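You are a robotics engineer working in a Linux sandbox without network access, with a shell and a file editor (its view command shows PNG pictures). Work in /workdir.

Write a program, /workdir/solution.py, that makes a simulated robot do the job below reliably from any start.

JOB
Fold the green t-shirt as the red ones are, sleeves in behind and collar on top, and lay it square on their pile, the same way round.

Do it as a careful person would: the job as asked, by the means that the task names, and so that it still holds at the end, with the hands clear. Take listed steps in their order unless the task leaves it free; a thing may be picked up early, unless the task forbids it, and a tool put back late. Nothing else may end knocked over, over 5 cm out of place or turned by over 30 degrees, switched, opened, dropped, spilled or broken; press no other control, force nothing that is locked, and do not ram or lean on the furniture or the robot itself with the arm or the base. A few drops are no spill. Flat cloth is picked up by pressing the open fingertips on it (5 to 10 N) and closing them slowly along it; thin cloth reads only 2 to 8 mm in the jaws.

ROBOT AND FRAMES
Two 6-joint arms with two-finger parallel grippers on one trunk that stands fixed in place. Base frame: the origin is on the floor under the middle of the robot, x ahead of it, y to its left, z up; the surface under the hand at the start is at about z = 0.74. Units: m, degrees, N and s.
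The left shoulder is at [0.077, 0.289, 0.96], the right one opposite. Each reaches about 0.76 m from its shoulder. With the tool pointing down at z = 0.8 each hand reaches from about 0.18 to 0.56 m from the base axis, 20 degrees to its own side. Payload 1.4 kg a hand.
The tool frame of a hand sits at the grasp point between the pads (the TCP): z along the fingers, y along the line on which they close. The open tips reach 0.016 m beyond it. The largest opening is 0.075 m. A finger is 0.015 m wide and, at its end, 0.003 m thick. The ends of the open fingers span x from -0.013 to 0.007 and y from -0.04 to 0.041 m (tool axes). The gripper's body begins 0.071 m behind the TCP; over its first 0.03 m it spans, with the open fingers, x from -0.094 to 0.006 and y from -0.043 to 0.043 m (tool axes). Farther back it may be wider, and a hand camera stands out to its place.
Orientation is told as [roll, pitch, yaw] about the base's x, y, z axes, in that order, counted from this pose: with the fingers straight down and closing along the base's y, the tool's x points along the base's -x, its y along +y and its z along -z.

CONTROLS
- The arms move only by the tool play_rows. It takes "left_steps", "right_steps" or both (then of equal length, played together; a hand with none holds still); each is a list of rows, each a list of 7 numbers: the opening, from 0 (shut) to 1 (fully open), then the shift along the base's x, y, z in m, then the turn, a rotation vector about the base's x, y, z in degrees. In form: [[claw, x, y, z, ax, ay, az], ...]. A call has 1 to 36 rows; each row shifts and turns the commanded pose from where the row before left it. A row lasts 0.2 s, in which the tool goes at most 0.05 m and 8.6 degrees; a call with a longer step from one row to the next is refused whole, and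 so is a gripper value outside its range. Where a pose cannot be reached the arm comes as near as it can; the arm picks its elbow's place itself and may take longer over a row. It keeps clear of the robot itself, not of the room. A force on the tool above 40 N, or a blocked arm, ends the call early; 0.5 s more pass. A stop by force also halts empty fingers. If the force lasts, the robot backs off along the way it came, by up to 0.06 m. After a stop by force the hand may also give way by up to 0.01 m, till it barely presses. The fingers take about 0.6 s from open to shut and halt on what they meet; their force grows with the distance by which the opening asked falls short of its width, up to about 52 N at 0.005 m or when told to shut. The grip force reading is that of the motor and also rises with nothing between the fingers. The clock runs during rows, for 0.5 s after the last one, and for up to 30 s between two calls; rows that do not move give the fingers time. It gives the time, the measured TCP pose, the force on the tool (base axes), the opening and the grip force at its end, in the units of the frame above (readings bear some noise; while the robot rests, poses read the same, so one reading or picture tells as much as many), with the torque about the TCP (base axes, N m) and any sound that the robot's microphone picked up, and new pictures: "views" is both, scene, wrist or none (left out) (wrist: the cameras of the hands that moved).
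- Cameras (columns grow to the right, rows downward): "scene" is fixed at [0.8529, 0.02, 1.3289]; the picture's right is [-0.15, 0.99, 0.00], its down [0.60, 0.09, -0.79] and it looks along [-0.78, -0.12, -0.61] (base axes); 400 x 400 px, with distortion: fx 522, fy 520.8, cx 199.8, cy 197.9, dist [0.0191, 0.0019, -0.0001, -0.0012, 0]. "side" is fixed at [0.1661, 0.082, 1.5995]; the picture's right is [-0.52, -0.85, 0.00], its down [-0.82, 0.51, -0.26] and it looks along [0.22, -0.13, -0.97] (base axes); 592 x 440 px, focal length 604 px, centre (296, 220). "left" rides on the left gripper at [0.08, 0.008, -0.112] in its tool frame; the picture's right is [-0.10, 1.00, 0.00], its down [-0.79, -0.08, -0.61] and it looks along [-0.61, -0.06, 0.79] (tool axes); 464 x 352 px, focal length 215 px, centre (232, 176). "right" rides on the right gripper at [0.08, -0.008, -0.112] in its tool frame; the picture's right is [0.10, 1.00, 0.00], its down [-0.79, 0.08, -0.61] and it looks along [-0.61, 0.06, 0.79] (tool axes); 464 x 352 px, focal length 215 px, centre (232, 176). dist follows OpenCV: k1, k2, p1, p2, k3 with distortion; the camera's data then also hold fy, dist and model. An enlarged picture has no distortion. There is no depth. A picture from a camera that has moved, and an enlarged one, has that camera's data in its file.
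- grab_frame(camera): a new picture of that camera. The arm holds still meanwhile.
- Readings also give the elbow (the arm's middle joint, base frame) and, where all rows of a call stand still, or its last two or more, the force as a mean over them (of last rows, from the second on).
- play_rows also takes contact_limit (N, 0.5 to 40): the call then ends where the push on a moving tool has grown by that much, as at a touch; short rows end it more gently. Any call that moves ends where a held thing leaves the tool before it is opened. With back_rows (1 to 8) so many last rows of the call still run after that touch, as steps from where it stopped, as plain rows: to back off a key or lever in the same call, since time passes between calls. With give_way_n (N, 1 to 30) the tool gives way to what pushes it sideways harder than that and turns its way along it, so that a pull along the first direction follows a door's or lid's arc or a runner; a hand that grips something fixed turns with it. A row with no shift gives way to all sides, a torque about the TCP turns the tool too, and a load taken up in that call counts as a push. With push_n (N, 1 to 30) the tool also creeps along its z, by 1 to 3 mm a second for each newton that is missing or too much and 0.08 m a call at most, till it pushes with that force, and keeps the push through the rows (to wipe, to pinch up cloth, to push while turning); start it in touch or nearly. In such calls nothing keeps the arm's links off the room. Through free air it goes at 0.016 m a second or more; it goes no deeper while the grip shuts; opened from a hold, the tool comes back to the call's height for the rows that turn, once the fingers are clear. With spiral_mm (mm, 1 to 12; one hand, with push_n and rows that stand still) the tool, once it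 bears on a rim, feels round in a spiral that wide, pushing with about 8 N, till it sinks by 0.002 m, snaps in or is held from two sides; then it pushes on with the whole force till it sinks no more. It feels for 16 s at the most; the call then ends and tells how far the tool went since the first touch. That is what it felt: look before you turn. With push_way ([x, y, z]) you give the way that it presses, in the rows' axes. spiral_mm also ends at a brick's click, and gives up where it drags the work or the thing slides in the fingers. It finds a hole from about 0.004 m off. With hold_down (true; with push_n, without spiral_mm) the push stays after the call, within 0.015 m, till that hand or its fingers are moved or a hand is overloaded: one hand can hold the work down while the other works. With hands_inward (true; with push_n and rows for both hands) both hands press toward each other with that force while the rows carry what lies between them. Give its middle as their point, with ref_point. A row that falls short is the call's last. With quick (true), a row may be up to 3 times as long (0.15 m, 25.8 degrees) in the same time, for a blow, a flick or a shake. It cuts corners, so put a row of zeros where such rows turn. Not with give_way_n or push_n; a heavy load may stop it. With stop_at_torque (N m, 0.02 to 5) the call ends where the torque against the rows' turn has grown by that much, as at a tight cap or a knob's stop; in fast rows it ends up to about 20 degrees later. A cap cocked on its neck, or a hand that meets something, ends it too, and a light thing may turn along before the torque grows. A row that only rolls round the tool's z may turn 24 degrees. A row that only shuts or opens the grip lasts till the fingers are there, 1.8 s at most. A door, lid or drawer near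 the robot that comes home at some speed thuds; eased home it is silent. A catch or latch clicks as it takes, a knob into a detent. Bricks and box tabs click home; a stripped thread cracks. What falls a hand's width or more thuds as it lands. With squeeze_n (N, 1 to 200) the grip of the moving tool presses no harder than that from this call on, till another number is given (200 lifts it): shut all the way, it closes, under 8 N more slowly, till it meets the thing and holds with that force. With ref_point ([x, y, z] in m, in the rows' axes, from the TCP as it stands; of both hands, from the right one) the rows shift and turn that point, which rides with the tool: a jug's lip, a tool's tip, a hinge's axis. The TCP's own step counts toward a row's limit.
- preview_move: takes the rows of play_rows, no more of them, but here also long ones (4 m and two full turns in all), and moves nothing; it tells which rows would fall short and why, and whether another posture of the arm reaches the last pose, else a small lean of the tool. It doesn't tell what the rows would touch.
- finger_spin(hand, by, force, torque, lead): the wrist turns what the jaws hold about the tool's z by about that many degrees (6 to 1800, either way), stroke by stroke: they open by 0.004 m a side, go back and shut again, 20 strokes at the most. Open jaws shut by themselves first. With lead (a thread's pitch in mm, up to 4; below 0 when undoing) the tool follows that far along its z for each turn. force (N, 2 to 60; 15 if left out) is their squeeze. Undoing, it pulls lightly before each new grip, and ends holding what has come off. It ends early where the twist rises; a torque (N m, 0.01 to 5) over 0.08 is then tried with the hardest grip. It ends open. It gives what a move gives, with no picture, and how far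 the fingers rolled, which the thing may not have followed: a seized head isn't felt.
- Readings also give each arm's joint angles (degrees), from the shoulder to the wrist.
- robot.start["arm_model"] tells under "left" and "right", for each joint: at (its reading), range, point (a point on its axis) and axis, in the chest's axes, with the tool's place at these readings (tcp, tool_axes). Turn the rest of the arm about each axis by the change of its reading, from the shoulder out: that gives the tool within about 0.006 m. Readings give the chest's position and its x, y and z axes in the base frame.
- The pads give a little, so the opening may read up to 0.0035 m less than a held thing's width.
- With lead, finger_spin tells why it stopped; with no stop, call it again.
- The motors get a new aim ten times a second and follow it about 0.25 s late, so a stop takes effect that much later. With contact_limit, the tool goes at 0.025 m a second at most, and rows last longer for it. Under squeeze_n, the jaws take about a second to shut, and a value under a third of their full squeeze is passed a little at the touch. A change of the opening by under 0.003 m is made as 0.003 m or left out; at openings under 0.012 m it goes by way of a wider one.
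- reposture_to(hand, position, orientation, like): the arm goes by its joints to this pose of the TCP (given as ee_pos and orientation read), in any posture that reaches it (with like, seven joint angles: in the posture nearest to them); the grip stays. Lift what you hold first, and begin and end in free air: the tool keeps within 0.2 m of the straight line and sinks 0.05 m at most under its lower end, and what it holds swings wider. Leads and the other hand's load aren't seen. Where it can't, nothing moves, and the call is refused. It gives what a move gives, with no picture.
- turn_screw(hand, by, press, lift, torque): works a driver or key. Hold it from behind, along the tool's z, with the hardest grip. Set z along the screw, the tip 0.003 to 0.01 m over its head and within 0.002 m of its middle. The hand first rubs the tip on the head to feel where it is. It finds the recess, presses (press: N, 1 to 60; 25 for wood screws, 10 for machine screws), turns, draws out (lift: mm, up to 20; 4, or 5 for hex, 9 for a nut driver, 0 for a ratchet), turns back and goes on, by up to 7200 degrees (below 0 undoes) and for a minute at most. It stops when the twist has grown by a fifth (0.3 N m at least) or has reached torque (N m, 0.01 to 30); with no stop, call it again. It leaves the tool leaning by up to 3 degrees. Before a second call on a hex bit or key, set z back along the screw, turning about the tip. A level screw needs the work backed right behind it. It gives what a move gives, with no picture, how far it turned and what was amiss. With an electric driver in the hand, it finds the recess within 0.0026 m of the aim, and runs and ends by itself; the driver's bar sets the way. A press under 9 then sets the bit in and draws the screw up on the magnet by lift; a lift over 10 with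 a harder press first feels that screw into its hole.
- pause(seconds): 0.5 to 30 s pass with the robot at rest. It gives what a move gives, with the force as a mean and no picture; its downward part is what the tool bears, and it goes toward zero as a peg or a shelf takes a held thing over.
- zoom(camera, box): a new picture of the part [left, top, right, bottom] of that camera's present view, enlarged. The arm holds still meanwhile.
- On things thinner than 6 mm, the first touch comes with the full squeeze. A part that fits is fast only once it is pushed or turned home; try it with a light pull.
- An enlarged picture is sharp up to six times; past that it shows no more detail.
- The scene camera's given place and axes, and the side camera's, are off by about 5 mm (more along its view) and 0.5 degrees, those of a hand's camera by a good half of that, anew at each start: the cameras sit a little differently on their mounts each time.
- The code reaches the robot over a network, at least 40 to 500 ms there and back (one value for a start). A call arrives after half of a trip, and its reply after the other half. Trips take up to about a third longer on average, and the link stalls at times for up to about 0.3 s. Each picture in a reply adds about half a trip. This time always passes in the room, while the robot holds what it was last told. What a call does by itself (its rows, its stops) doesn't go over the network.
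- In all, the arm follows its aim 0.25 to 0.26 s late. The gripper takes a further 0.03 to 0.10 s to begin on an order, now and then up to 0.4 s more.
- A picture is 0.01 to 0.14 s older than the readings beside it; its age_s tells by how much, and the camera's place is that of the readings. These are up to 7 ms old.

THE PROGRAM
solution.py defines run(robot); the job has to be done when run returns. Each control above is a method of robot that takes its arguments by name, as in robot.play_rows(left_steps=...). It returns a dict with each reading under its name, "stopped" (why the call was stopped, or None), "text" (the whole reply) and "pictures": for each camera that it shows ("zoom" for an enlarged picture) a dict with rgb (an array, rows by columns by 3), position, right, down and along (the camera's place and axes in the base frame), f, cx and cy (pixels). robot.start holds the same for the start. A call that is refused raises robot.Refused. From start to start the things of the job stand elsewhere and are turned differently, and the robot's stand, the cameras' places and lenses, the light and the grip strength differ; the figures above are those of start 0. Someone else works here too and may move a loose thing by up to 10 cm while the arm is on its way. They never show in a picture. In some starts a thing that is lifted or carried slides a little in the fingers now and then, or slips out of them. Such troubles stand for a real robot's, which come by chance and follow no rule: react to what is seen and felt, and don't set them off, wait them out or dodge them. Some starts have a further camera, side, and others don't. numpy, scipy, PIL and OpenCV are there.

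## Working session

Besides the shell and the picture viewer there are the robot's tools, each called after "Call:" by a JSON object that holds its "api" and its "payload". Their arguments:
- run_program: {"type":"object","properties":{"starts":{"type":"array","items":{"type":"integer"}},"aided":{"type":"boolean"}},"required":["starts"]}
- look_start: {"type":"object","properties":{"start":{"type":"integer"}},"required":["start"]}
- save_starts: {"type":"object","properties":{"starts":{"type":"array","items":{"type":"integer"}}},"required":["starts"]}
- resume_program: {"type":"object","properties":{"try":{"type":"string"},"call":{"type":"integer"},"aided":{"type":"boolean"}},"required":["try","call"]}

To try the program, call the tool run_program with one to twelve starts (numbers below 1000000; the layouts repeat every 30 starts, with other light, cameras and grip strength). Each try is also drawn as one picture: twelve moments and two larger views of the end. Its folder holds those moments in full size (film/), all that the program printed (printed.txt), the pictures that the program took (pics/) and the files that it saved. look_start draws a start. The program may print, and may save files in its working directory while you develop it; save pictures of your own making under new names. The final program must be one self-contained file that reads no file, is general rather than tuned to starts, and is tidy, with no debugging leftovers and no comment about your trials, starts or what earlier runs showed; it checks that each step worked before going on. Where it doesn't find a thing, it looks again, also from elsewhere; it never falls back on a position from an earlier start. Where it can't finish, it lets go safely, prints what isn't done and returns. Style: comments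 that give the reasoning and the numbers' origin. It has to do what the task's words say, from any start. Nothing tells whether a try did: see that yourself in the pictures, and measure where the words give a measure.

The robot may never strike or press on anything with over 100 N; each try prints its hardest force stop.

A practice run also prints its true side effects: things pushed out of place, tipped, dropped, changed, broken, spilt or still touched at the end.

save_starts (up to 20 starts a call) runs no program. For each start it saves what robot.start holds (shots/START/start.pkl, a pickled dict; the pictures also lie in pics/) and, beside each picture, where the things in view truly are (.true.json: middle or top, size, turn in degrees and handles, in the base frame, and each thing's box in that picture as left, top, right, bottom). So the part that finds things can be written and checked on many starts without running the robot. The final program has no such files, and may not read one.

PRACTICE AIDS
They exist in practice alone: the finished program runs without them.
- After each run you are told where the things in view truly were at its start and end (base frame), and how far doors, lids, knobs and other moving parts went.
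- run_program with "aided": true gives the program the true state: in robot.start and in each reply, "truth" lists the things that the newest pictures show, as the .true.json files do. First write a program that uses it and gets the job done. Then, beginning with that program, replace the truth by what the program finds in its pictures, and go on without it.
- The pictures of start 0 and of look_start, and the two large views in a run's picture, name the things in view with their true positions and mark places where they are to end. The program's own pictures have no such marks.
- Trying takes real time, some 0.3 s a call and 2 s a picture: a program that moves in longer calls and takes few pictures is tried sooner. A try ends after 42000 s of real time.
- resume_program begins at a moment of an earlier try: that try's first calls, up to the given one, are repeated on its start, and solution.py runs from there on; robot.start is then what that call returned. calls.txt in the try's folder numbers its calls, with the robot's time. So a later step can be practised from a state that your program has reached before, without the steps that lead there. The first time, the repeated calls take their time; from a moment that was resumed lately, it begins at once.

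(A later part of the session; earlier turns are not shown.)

View /workdir/v/a.png

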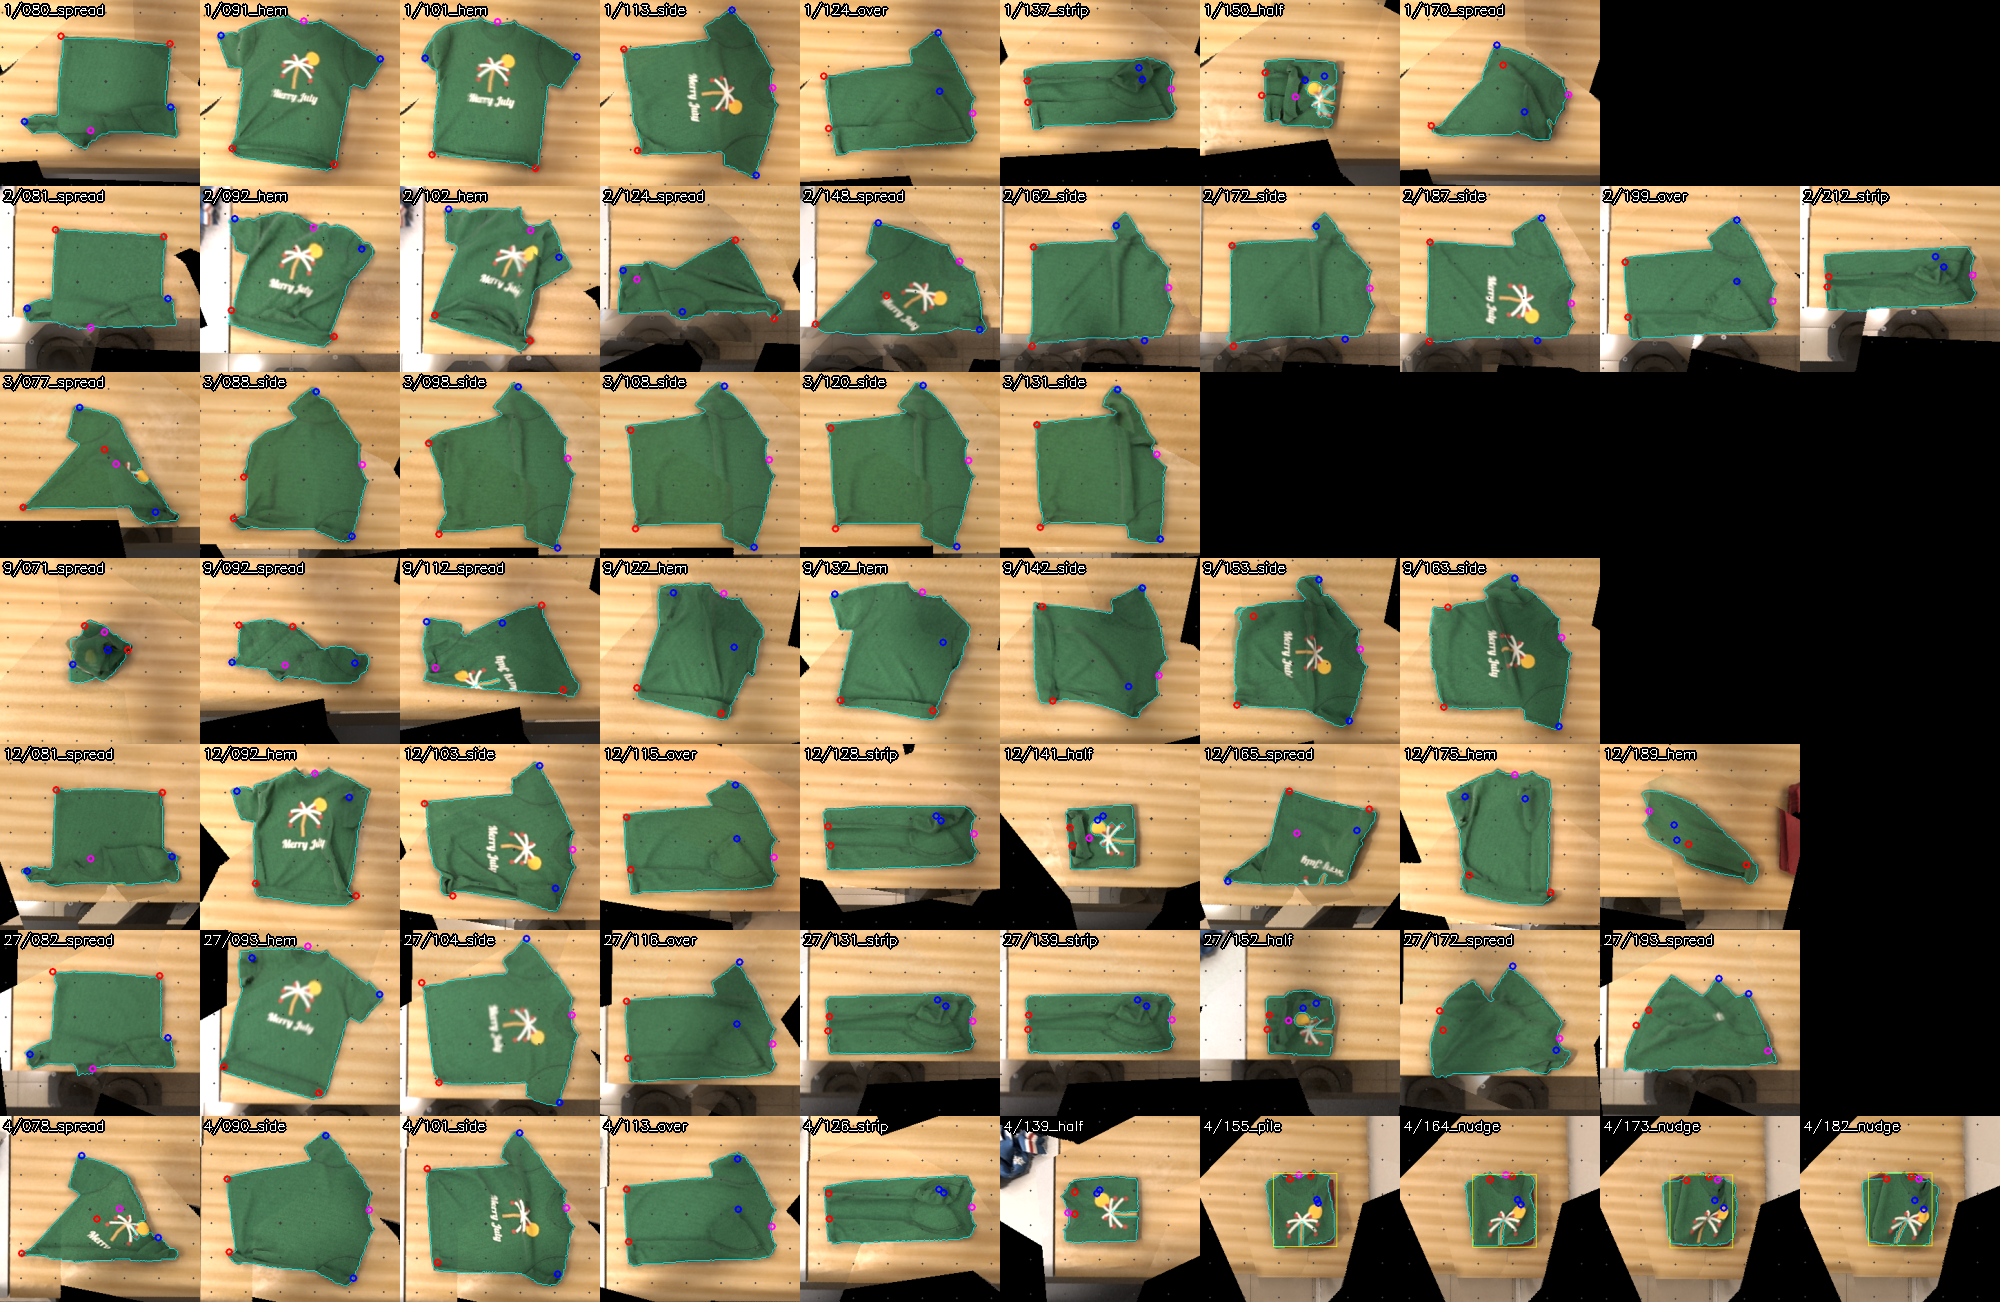

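```bash
cd /workdir; ls; wc -l src/* exp/e12.py solution.py
```

```text
data
exp
old
pics
runs
shots
solution.py
src
start0
tools
v
   164 src/a_arm.py
   238 src/b_cal.py
   233 src/c_rig.py
   171 src/d_see.py
    97 src/d_shirt.py
   293 src/e_work.py
   478 src/f_job.py
    21 exp/e12.py
  1750 solution.py
  3445 total
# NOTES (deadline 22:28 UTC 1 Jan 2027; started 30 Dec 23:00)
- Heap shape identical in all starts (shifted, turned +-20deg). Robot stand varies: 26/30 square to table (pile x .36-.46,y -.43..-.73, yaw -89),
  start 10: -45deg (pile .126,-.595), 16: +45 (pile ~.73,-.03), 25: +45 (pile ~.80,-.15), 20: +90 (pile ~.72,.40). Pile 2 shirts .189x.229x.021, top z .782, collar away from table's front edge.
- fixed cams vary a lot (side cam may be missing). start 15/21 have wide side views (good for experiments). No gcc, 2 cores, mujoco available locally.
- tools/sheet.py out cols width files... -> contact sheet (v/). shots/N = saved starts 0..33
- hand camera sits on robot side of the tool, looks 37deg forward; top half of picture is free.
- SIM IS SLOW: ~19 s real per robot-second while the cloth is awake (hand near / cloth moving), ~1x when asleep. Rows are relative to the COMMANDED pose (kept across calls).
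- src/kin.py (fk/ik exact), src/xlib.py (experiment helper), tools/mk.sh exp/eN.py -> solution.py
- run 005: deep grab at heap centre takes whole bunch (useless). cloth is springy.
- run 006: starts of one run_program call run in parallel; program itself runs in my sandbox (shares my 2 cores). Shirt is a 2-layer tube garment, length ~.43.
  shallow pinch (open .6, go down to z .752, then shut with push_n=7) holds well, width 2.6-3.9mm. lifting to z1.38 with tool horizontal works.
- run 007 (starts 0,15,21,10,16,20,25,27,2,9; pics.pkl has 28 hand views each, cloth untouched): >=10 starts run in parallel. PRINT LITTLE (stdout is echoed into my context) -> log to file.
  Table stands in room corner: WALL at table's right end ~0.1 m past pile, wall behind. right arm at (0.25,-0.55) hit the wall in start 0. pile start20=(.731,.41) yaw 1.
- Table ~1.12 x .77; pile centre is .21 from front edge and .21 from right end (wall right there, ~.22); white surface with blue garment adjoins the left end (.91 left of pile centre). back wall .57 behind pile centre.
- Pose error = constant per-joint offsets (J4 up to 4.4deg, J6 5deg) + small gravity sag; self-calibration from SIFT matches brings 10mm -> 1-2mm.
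PLAN: calibrate -> lowest-point regrasps on table until diagonal (sleeve tip + opposite hem corner) -> 2-hand lay-down -> fit folded template -> hem corners -> lay face down
  -> side folds -> half fold -> ONE-handed carry to pile (left arm can't reach it).
```

```bash
cd /workdir; cat src/f_job.py
```

```text
# ---------------------------------------------------------------- the job

INSET = 0.021       # a corner is pinched this far inside its tip, where it is wider than the jaws
EDGE_OPENING = 0.55     # 41 mm: one finger lands beside the edge and pushes all its layers into the jaws
FOLD_LINE = 0.088   # the side folds lie this far from the middle
SIGNS = ((1, "+"), (-1, "-"))
OPT = {}


class Lane(Box):
    """The ground for a lay. The held edge ends at `centre`, with the cloth toward `yaw` from it.
    The cloth hangs `drop` from the hands, the right one `lead` ahead of the left along the cloth."""

    def __init__(self, centre, yaw, drop, lead=0):
        super().__init__(centre, yaw, (0, 0))
        self.drop, self.lead, self.run = drop, lead, drop + 0.06

    def stations(self, points, span):
        """From the points up to the top, and from there down, for hands `span` apart."""
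        start, across = (points["left"] + points["right"]) / 2, points["left"] - points["right"]
        turn = wrap(self.yaw + 90 - heading(across))
        peak, high = self.world([self.run, 0]), self.drop + 0.035
        width = math.sqrt(max(span**2 - self.lead**2, 0.01))
        up, down = {}, {}
        for hand, side in SIDE.items():
            def station(centre, z, share, width, slope):
                along, rise = way(slope)
                ahead = -side * self.lead / 2 * share * at(-along * way(self.yaw), rise)
                point = at(centre + side * width / 2 * way(self.yaw + 90 - turn * (1 - share)), TABLE + z) + ahead
                return point, turn * share, UPRIGHT
            up[hand] = [(at(points[hand], TABLE + 0.06), 0, UPRIGHT),
                        station(start + 0.25 * (peak - start), 0.17, 0.4, min(norm(across), width), 90),
                        station(start + 0.65 * (peak - start), 0.1 + 0.55 * high, 0.85, width - 0.03, 90),
                        station(peak, high, 1, width + 0.015, 90)]
            down[hand] = [station(self.world([self.run * (1 - gone), 0]), 0.009 + (high - 0.009) * left, 1, width + more, slope)
                          for gone, left, more, slope in ((0.05, 0.88, 0.012, 90), (0.25, 0.66, 0.012, 75), (0.5, 0.42, 0.012, 55),
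                                                          (0.75, 0.2, 0.008, 35), (0.9, 0.06, 0.003, 15), (1, 0, -0.002, 0))]
        return up, down

    def shorten(self, rig, points, span):
        """Takes as much off the run as the arms are too short for."""
        while self.run > 0.2 and any(rig.reach(hand, up[-1][0], self.yaw) is None for wide in (span, span + 0.06)
                                     for hand, up in self.stations(points, wide)[0].items()):
            self.run -= 0.01
        self.run -= 0.01 * (self.run < self.drop + 0.06)


def axle_for(hitch):
    """Cloth drawn by one point follows as a trailer does: there is a point beyond its
    middle that only ever moves toward the hitch. For a flat load their distances from
    the middle multiply to the square of the load's mean radius, here 78 mm."""
    middle = np.array([OPT["mass"], 0])
    return middle - unit(hitch - middle) * 0.078**2 / norm(hitch - middle)


def trailed(box, hitch, pull):
    """Where a Box comes to lie when its hitch is drawn straight on by `pull`."""
    rod = hitch - axle_for(hitch)
    off = math.radians(wrap(box.yaw + heading(rod) - heading(pull)))
    yaw = box.yaw + math.degrees(2 * math.atan(math.tan(off / 2) * math.exp(-norm(pull) / norm(rod))) - off)
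    return Box(box.world(hitch) + pull - turned(hitch, yaw), yaw, box.size)


class Job(Bench):
    def __init__(self, robot):
        super().__init__(robot)
        self.lay_out()

    def lay_out(self):
        corners = self.table.corners()
        self.front, self.end = corners[:, 0].min(), corners[:, 1].max()
        self.middle = float(np.clip(0, self.pile.centre[1] + 0.46, self.end - 0.26))
        self.field = Box((0.47, self.middle), 0, (0.5, 0.52))
        self.history = []

    def corner_grip(self, tip, yaw=None, stray=90, opening=OPENING):
        """A grip just inside a corner. After a miss the jaws go wider and close another way."""
        inward, _ = self.top.inward(tip)
        yaw = (heading(inward) if yaw is None else yaw) + (0, 45, -45, 90)[self.misses % 4]
        xy = tip + (INSET + 0.003 * min(self.misses, 2)) * inward
        return Grip(xy, yaw, stray, self.ground(xy), min(0.65, opening + 0.1 * self.misses))

    def ground(self, xy):
        return PILE_TOP if self.pile.depth(xy) > -0.02 else TABLE

    def lay(self, spots, points, span, lane):
        """Lifts the held cloth, draws it taut and lays it toward the robot, so that the table drags it flat."""
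        rig = self.rig
        up, down = lane.stations(points, span)
        self.carry(spots, up, 0.3)
        for _ in range(6):
            told, got = (norm(rig.tip("left", q["left"]) - rig.tip("right", q["right"]))
                         for q in (rig.aim, {hand: rig.posture(hand) for hand in HANDS}))
            trace("stretch", round(told, 3), round(got, 3), [float(rig.width(h)) for h in HANDS])
            span += 0.03
            wider = {hand: way[-1:] for hand, way in lane.stations(points, span)[0].items()}
            if told - got > 0.02 or not all(rig.holds(hand) and self.route(spots[hand], wider[hand])[0] is not None for hand in HANDS):
                break
            self.carry(spots, wider, 0.15)
        taut = lane.stations(points, got)[1]
        if all(q is not None for hand in HANDS for q in self.route(spots[hand], taut[hand])):
            down = taut
        self.carry(spots, down, 0.24)
        self.let_go(spots, down, -0.012 * way(lane.yaw))

    def plan_lay(self, grips, span, lanes):
        points = {hand: grip.xy for hand, grip in grips.items()}
        for lane in lanes:
            lane.shorten(self.rig, points, span)
            up, down = lane.stations(points, span)
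            spots = self.plan(grips, {hand: up[hand] + down[hand] for hand in HANDS})
            if spots:
                return spots, lane
        trace("no plan", points)
        return None, None

    def pinch_and_lay(self, grips, span, lanes):
        spots, lane = self.plan_lay(grips, span, lanes)
        if spots:
            trace("lane", lane.centre, lane.yaw, round(lane.run, 2))
            self.pinch(spots)
            self.lay(spots, {hand: grip.xy for hand, grip in grips.items()}, span, lane)
        return bool(spots)

    def spread(self, lie):
        """Hangs the shirt from a tip, trails it out on the table, takes what hung lowest and lays it down by both.
        Below a sleeve hangs the other sleeve or the opposite hem corner, and both lay the shirt open."""
        rig, top = self.rig, self.top
        reach = norm(top.rim - top.grid.xy[top.shirt].mean(0))
        tips = [k for k in np.argsort(-reach) if reach[k] >= np.roll(reach, 8 - k)[:17].max()]
        tips = list(top.rim[np.roll(tips, 1 - self.history.count("spread"))])
        if lie.merit > 0.5 and self.history[-3:] != ["spread"] * 3:
            tips = [lie.sleeve_tip(side) for side, sign in SIGNS if lie.shows("sleeve" + sign, "shoulder" + sign) > 0.5] + tips
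        for hand, tip in itertools.product(HANDS[::-1], (tip for tip in tips if tip is not None)):
            grip = self.corner_grip(tip)
            high, end = self.field.world(np.array([[0.05, -0.11], [-0.17, 0.27]]) * [1, SIDE[hand]])
            up = [(point, 0, UPRIGHT) for point in (at(grip.xy, grip.z + 0.08), at((grip.xy + high) / 2, TABLE + 0.3), at(high, TABLE + 0.53))]
            down = [(at(high + (end - high) * gone, TABLE + z), 0, UPRIGHT) for gone, z in ((0.1, 0.42), (0.25, 0.3), (0.5, 0.21), (0.75, 0.15), (1, 0.1))]
            spots = self.plan({hand: grip}, {hand: up + down})
            if spots:
                break
        else:
            raise Trouble("the shirt lies out of reach")
        other, along = OTHER[hand], unit(end - high)
        self.pinch(spots)
        self.carry(spots, {hand: up}, 0.35)
        self.carry(spots, {hand: down}, 0.3)
        top = self.look(area(Box(end - 0.31 * along, heading(along), (0.38, 0.26))), [other], tag="trail", whole=False)
        if not rig.holds(hand) or not len(top.rim):
            raise Trouble("the shirt has slipped out")
        low = top.rim[(norm(top.rim - end) * ((top.rim - end) @ along < 0)).argmax()]
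        grip, span = self.corner_grip(low), norm(low - end)
        points = {hand: end, other: grip.xy}
        lane = Lane((max(0.27, self.front), self.middle), 0, 0.33)
        lane.shorten(rig, points, span)
        second = self.plan({other: grip}, {other: lane.stations(points, span)[0][other][:1]})
        if not second:
            raise Trouble("the shirt's end lies out of reach")
        self.pinch(second)
        self.lay({**spots, **second}, points, span, lane)
        return True

    def side_lanes(self):
        return [Lane((max(0.27, self.front - 0.02) + more, self.middle), 0, 0.42, 0.06) for more in (0, 0.025)]

    def lay_by_side(self, lie):
        """Lays the shirt across, with its collar to the right, by the sleeve and the hem corner of one side."""
        found = []
        for side, sign in SIGNS:
            hem, tip = lie.hem_corner(side), lie.sleeve_tip(side)
            if hem is None or tip is None or lie.shows("side" + sign) < 0.2:
                continue
            if lie.shows("sleeve" + sign) + lie.shows("shoulder" + sign, "neck" + sign) > 0.45 and 0.24 < norm(hem - tip) < 0.42:
                # With the collar to the right, side 1 is the far one; brought near, it turns the shirt over.
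                flips = side > 0
                face_up = (lie.print_shows() > 0.001) != flips
                sharp = max(self.top.inward(hem)[1], self.top.inward(tip)[1])
                found.append((sharp - face_up, side, hem, tip))
        for _, side, hem, tip in sorted(found, key=lambda option: option[0]):
            trace("side", side, hem, tip)
            grips = {"left": self.corner_grip(hem, heading(tip - hem) if OPT["edge2"] else None, opening=EDGE_OPENING), "right": self.corner_grip(tip)}
            if self.pinch_and_lay(grips, 0.325, self.side_lanes()):
                return True
        return False

    def hem_lanes(self):
        """The left hand takes the right hem corner next, and can't get at it to the right of y = -0.1.
        Where the table ends too soon for that, the shirt is laid aslant."""
        y = min(0.07, self.end - 0.15)
        yaw = float(np.clip((self.end - y - 0.22) * 220, -16, -7))
        x = max(0.28, self.front + 0.03) - 0.15 * way(yaw)[1]
        return [Lane((x + more, y), yaw, 0.42) for more in (0, 0.025)]

    def lay_by_hem(self, lie):
        corners = [lie.hem_corner(side) for side in (1, -1)]
        if any(p is None for p in corners) or lie.shows("hem+", "hem-") + lie.shows("side+", "side-") < 0.7:
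            return False
        # With side 1 in the left hand, the shirt comes down with the same face up.
        pairs = (corners, corners[::-1]) if lie.print_shows() > 0.001 else (corners[::-1], corners)
        along = heading(corners[0] - corners[1]) if OPT["edge"] else None
        return any(self.pinch_and_lay({hand: self.corner_grip(corner, along, opening=EDGE_OPENING) for hand, corner in zip(HANDS, pair)},
                                      0.27, self.hem_lanes()) for pair in pairs if pair[0][1] > pair[1][1] - 0.1)

    def turn_over(self, lie):
        """Turns the face-up shirt over by one of its fold lines, so that the side beyond falls on its back."""
        places = {"left": np.array([0.016, FOLD_LINE + OPT["hem"]]), "right": np.array([0.382, FOLD_LINE])}
        if abs(wrap(lie.yaw + 90)) > 35 or lie.print_shows() < 0.001:
            return False
        fits = {hand: lie.near(place) for hand, place in places.items()}
        points = {hand: fits[hand].world(place) for hand, place in places.items()}
        span = norm(points["left"] - points["right"])
        trace("turn_over?", round(lie.print_shows(), 4), [round(float(f.share), 2) for f in fits.values()], round(span, 3), points)
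        if min(fit.share for fit in fits.values()) < 0.78 or span < 0.27:
            return False
        # The hem is open. One finger goes down beside it, so that front and back are both pushed into
        # the jaws, where they read 3 mm or more; the front alone reads 2 mm.
        grips = {"left": Grip(points["left"], fits["left"].yaw + 90, 15, opening=EDGE_OPENING, least=0.0026 if self.misses < 2 else 0.001),
                 "right": Grip(points["right"], fits["right"].yaw, 90)}
        return self.pinch_and_lay(grips, 0.345, [Lane((max(0.275, self.front + 0.025) + more, self.middle), 0, 0.33) for more in (0, 0.025)])

    def fold(self, grips, ends, rise, z, lean):
        """Carries the pinched edge over an arc to `ends` and lets it go there."""
        chords = {hand: ends[hand] - grip.xy for hand, grip in grips.items()}
        travel = unit(sum(chords.values()))

        def arcs(starts):
            return {hand: [(at(starts[hand].xy + chord * gone, TABLE + z * min(1, 0.4 + 2 * gone) + rise * norm(chord) / 2 * high), 0,
                            grips[hand].tilt * way(grips[hand].yaw) - travel * lean * max(0, gone * 1.5 - 0.5))
                           for gone, high in OPT["arc"]]
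                    for hand, chord in chords.items()}
        spots = self.plan(grips, arcs(grips))
        if not spots:
            trace("no plan", {h: g.xy for h, g in grips.items()})
            return False
        self.pinch(spots)
        stations = arcs(spots)
        if any(q is None for hand, spot in spots.items() for q in self.route(spot, stations[hand])):
            stations = arcs(grips)
        self.carry(spots, stations, 0.14)
        trace("folded", {h: (self.rig.tip(h), ends[h], float(self.rig.width(h))) for h in spots})
        snap(self.rig, "fold", ("scene", "side") + HANDS)
        self.let_go(spots, stations, 0.03 * travel)
        return True

    def near_fold(self, lie):
        """The line of the first fold, as a Box with its origin at the hem; None if it isn't there or isn't straight."""
        rim = lie.local(self.top.rim)
        near = rim[(turned(self.top.normals, -lie.yaw)[:, 1] < -0.9) & (rim[:, 0] > 0.04) & (rim[:, 0] < 0.37) & (rim[:, 1] < 0)]
        if len(near) < 40 or abs(wrap(lie.yaw + 90)) > 30:
            return None
        slope, offset = np.polyfit(*near.T, 1)
        rough = np.std(near[:, 1] - offset - slope * near[:, 0])
        trace("near fold", round(offset, 3), round(offset + 0.4 * slope, 3), "rough", round(rough, 4), "print", round(lie.print_shows(), 4))
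        if rough > 0.005 or max(abs(offset + FOLD_LINE), abs(offset + 0.4 * slope + FOLD_LINE)) > 0.03:
            return None
        return Box(lie.world([0, offset]), lie.yaw + math.degrees(math.atan(slope)), (0, 0))

    def fold_far_side(self, lie):
        """Folds the far side and its sleeve onto the back, square to the near fold."""
        edge, tip = self.near_fold(lie), lie.sleeve_tip(1)
        if edge is None or tip is None:
            return False
        hem = lie.near(HEM_CORNER).world(HEM_CORNER + [0.02, -0.016 - 0.003 * min(self.misses, 2)])
        grips = {"left": Grip(hem, lie.yaw, 45, opening=EDGE_OPENING), "right": self.corner_grip(tip)}
        ends = {}
        for hand, grip in grips.items():
            u, v = edge.local(grip.xy)
            ends[hand] = edge.world([u + 0.004 * -SIDE[hand], 2 * 0.18 - v + OPT["slack"][hand]])
        return self.fold(grips, ends, 0.8, OPT["drop"], OPT["lean"])

    def outline_box(self, yaw):
        """The rectangle that the folded shirt fills, turned about `yaw`; None if it has no four sides."""
        top = self.top
        off = wrap(np.degrees(np.arctan2(top.normals[:, 1], top.normals[:, 0])) - yaw, 90)
        turn = off[(np.abs(off[:, None] - off) < 8).sum(1).argmax()]
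        for _ in range(3):
            turn = off[np.abs(off - turn) < 12].mean()
        box = Box(top.rim.mean(0), yaw + turn, (0, 0))
        rim, out = box.local(top.rim), turned(top.normals, -box.yaw)
        sides = [[rim[sign * out[:, k] > 0.8, k] for k in (0, 1)] for sign in (-1, 1)]
        if min(len(side) for pair in sides for side in pair) < 8:
            return None
        low, high = (np.array([np.median(side) for side in pair]) for pair in sides)
        box = Box(box.world((low + high) / 2), box.yaw, high - low)
        trace("box", box.centre, round(box.yaw, 1), box.size, "out", round(-box.depth(top.rim).min(), 3), "in", round(box.depth(top.rim).max(), 3))
        wide = lambda u: np.ptp(box.local(top.rim)[np.abs(box.local(top.rim)[:, 0] - u) < 0.01, 1]).round(3)
        trace("widths", [float(wide(k * box.size[0])) for k in (-0.4, -0.2, 0, 0.2, 0.4)], "creases", round(top.creases() * 1e4, 1))
        return box

    def fold_in_half(self, strip):
        """Folds the collar's end over to the hem by its two corners. They are only 15 cm
        apart, so each hand leans toward its own side and the two pass each other."""
        rim = strip.local(self.top.rim)
        end = rim[np.abs(rim[:, 0] - strip.size[0] / 2 + 0.05) < 0.02, 1]
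        apart = max(0.14, np.ptp(end) - 0.026 - 0.008 * min(self.misses, 2))
        corners = [np.array([rim[np.abs(rim[:, 1] - v + 0.004 * np.sign(v)) < 0.006, 0].max(initial=0) - OPT["neck"], v])
                   for v in (end.min() + end.max()) / 2 + np.array([-apart, apart]) / 2]
        for pair, tilt in itertools.product((corners, corners[::-1]), (30, 36)):
            grips = {hand: Grip(strip.world(corner), strip.yaw + 90 - 90 * SIDE[hand], 15, opening=0.45, tilt=tilt) for hand, corner in zip(HANDS, pair)}
            ends = {hand: strip.world(corner * [-1, 1] + [OPT["over"], 0]) for hand, corner in zip(HANDS, pair)}
            if self.fold(grips, ends, OPT["rise"], 0.025, OPT["back"]):
                return True
        return False

    def bundle(self):
        """The shirt folded in half, as a Box from the fold to the collar's tips, whose yaw points to the
        collar; None if it isn't. The print lies toward the fold, as it does on the red shirts."""
        top = self.top
        printed = top.grid.xy[top.printed]
        box = self.outline_box(heading(top.grid.xy[top.shirt].mean(0) - printed.mean(0))) if len(printed) * top.grid.step**2 > 0.002 else None
        if box is None or not (0.16 < box.size[0] < 0.26 and 0.15 < box.size[1] < 0.23):
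            return None
        tips = np.percentile(box.local(top.rim)[:, 0], 98) - box.size[0] / 2
        return Box(box.world([tips / 2, 0]), wrap(box.yaw), box.size + [tips, 0])

    def look_at_pile(self):
        """Finds the pile anew. Under the green shirt only a shift of it shows, as red beyond its edges."""
        views = self.views_of(area(Box(self.pile.centre, self.pile.yaw, self.pile.size + 0.08)), ["right"])
        grid = Grid(self.pile.centre, 0.28, 0.002)
        top = TopView(views, grid, PILE_FACE, 2.5)
        if (self.pile.depth(grid.xy[top.shirt]) > -0.02).mean() < 0.05 if top.area else True:
            self.pile = find_pile(views, grid, PILE_FACE) or self.pile
        else:
            red = self.pile.local(grid.xy[cv2.morphologyEx((top.red & ~top.shirt).astype(np.uint8), cv2.MORPH_OPEN, disc(2)) > 0])
            if len(red) > 200:
                low, high = np.percentile(red, [1, 99], axis=0)
                shift = (high - self.pile.size / 2 - 0.004).clip(0) + (low + self.pile.size / 2 + 0.004).clip(None, 0)
                self.pile = Box(self.pile.world(shift), self.pile.yaw, self.pile.size)
        trace("pile", vars(self.pile), views=views, outline=self.pile.corners(), z=PILE_FACE)
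        self.rig.block = self.pile, PILE_TOP
        return views

    def tow_path(self, bundle, hitch, straight):
        """Places and turns of the hitch that bring the folded shirt square onto the pile, the last part `straight`."""
        axle = axle_for(hitch)
        rod = norm(hitch - axle)
        first, last = way(bundle.yaw + heading(hitch - axle)), way(self.pile.yaw + heading(hitch - axle))
        end = self.pile.world(axle)
        a, b, t = bundle.world(axle), end - straight * last, np.linspace(0, 1, 80)[:, None]
        curves = []
        for ahead, behind in itertools.product((0.03, 0.06, 0.1, 0.15, 0.2, 0.3, 0.4), repeat=2):
            p, q = a + ahead * first, b - behind * last
            track = (1 - t)**3 * a + 3 * t * (1 - t) * ((1 - t) * p + t * q) + t**3 * b
            facing = unit((1 - t)**2 * (p - a) + 2 * t * (1 - t) * (q - p) + t * t * (b - q))
            steer = math.degrees(math.atan(rod * (norm(np.diff(facing, axis=0)) / norm(np.diff(track, axis=0))).max()))
            places = np.vstack([track + rod * facing, end + rod * last])
            # A gentle curve is best, unless it leads more than 0.66 m from the shoulder, where the hand lies flat.
            curves.append((steer + 400 * max(0, norm(places - SHOULDER["right"][:2]).max() - 0.66), places, facing))
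        effort, places, facing = min(curves, key=lambda curve: curve[0])
        turns = [wrap(heading(v) - heading(first)) for v in (*facing, last)]
        gone = np.r_[0, np.cumsum(norm(np.diff(places, axis=0)))]
        stops = np.linspace(0, gone[-1], max(4, math.ceil(gone[-1] / 0.03)) + 1)
        trace("tow", round(straight, 2), round(effort), round(gone[-1], 2), norm(places - SHOULDER["right"][:2]).max().round(2))
        return np.array([np.interp(stops, gone, x) for x in places.T]).T, np.interp(stops, gone, turns), effort

    def hitch_grip(self, bundle, hitch, yaw):
        xy = bundle.world(hitch)
        return Grip(xy, bundle.yaw + yaw, 15 + 15 * min(self.misses, 2), self.ground(xy) + 0.003, 0.6, strict=0.2)

    def onto_pile(self, bundle):
        """Tows the folded shirt by a corner of its fold over the table and up onto the pile.
        Hung from one hand it would fall into a tent, and the other hand doesn't reach that far."""
        hitch = 0.022 - bundle.size / 2
        grip = self.hitch_grip(bundle, hitch, heading(hitch) + 90)
        for straight in np.arange(OPT["straight"], -0.01, -0.04):
            places, turns, effort = self.tow_path(bundle, hitch, straight)
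            high = PILE_TOP + OPT["lift"]
            # Far out the hand lies so flat that it has to go higher, for its camera's sake.
            heights = np.maximum(np.interp(-self.pile.depth(places), [0.02, 0.12], [high, TABLE + 0.025]),
                                 np.interp(norm(places - SHOULDER["right"][:2]), [0.63, 0.72], [TABLE, TABLE + 0.07]))
            heights[0] = grip.z + 0.012
            heights[-3:] = np.linspace(high, PILE_TOP + 0.014, 4)[1:]
            stations = {"right": [(at(xy, z), turn, UPRIGHT) for xy, z, turn in zip(places, heights, turns)]}
            spots = effort < 64 + 20 * (straight < 0.02) and self.plan({"right": grip}, stations)
            if spots:
                break
        else:
            trace("no plan", grip.xy)
            return False
        self.pinch(spots)
        self.carry(spots, stations, 0.12)
        snap(self.rig, "tow", ("side", "right"))
        trace("carried", self.rig.tip("right"), places[-1], float(self.rig.width("right")))
        self.let_go(spots, stations, 0.015 * way(self.pile.yaw + heading(hitch)))
        return True

    def askew(self, bundle):
        """How far each corner of the folded shirt is from its place on the pile, along the pile's edges."""
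        return self.pile.local(bundle.corners()) - Box((0, 0), 0, bundle.size).corners()

    def nudge(self, bundle):
        """Draws one corner of the shirt on the pile a little way, if that sets it squarer.
        Cloth can't be pushed, so the pull has to lead away from its middle."""
        half, options = bundle.size / 2, []
        for end, side in itertools.product((-1, 1), repeat=2):
            # The shoulders slope, so that the collar's end is taken by its side, 5 cm back.
            hitch = (half - ([0.022, 0.022] if end < 0 else [0.055, 0.018])) * [end, side]
            pulls = [pull for pull in area(Box((0, 0), 0, (0.09, 0.09)), 0.0041) if pull @ way(bundle.yaw + heading(hitch)) > 0.2 * norm(pull)]
            misfits = [np.sqrt((self.askew(trailed(bundle, hitch, pull))**2).mean()) + 0.02 * norm(pull) for pull in pulls]
            options.append((min(misfits), hitch, pulls[np.argmin(misfits)], heading(hitch) + 90 if end < 0 else 0))
        for misfit, hitch, pull, yaw in sorted(options, key=lambda option: option[0]):
            if misfit > 0.8 * np.sqrt((self.askew(bundle)**2).mean()) or self.pile.depth(bundle.world(hitch)) < -0.005:
                continue
            grip, after = self.hitch_grip(bundle, hitch, yaw), trailed(bundle, hitch, pull)
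            stations = {"right": [(at(grip.xy + gone * pull, PILE_TOP + z), gone * wrap(after.yaw - bundle.yaw), UPRIGHT)
                                  for gone, z in ((0, 0.008), (0.3, 0.016), (0.8, 0.016), (1, 0.013))]}
            spots = self.plan({"right": grip}, stations)
            if spots:
                trace("nudge", hitch, pull, "expect", self.pile.local(after.centre), round(wrap(after.yaw - self.pile.yaw), 1))
                self.pinch(spots)
                self.carry(spots, stations, 0.06)
                self.let_go(spots, stations, 0.01 * unit(pull))
                return True
        return False

    def attempt(self, name, step, *things):
        """Tries a step and notes it, unless it turns out not to apply or misses the cloth."""
        self.history.append(name)
        try:
            done = step(*things)
        except Miss:
            self.history.pop()
            self.misses += 1
            raise
        if not done:
            self.history.pop()
        self.misses *= not done
        return done

    def survey(self):
        """Looks at the shirt where the last step has left it, and at the height of its edges there."""
        last = self.history[-1] if self.history else "start"
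        if last in ("pile", "nudge"):
            views = self.look_at_pile()
            self.top = top = TopView(views, self.grid, PILE_TOP + 0.013)
            trace("after_" + last, views=views, outline=top.outline, z=top.z, lines=[self.pile.corners()[[0, 1, 2, 3, 0]]])
            if top.area > 0.02 and self.pile.depth(top.rim.mean(0)) > 0 and len(top.unseen()) < 5:
                return top
        near = max(0.275, self.front + 0.025)
        ground, z = {"start": (Box(self.top.outline.mean(0), 0, (0.3, 0.3)), 0.003),
                     "over": (Box((near + 0.16, self.middle), 0, (0.42, 0.5)), 0.003),
                     "strip": (Box((near + 0.1, self.middle), 0, (0.3, 0.5)), 0.007),
                     "half": (Box((near + 0.1, self.middle + 0.1), 0, (0.3, 0.32)), 0.015),
                     "pile": (self.field, 0.015)}.get(last, (self.field, 0.003))
        return self.look(area(ground), z=TABLE + z, tag="after_" + last)

    def advance(self):
        """Looks at the shirt and does the next step. Returns whether the job is done."""
        last = self.history[-1] if self.history else "start"
        top = self.survey()
        if not len(top.rim):
            raise Trouble("the shirt is nowhere to be seen")
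        bundle = self.bundle() if last in ("half", "pile", "nudge") else None
        if bundle and top.z > PILE_TOP:
            off = np.abs(self.askew(bundle)).max()
            trace("lies", self.pile.local(bundle.centre), round(wrap(bundle.yaw - self.pile.yaw), 1), bundle.size, round(off, 3))
            if off > OPT["fine"] and self.history[-3:] != ["nudge"] * 3 and self.attempt("nudge", self.nudge, bundle):
                return False
            return True
        if bundle:
            self.look_at_pile()
            if self.attempt("pile", self.onto_pile, bundle):
                return False
        box = self.outline_box(-90) if last == "strip" else None
        if box and box.size[0] > 0.35 and box.size[1] < 0.23 and self.attempt("half", self.fold_in_half, box):
            return False
        lie = find_lies(top)[0]
        trace("lie", round(lie.merit, 2), round(lie.yaw), round(top.area, 3))
        steps = [("strip", self.fold_far_side)] * (last in ("over", "strip"))
        steps += [("over", self.turn_over)]
        # A step that has been repeated without laying the shirt out gives way to the next.
        steps += [("side", self.lay_by_side)] * (self.history[-3:] != ["side"] * 3 or lie.merit > 0.8 and self.history[-5:] != ["side"] * 5)
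        steps += [("hem", self.lay_by_hem)] * (self.history[-2:] != ["hem"] * 2)
        if not (lie.merit > 0.35 and top.area > 0.05 and any(self.attempt(name, step, lie) for name, step in steps)):
            self.attempt("spread", self.spread, lie)
        return False
```

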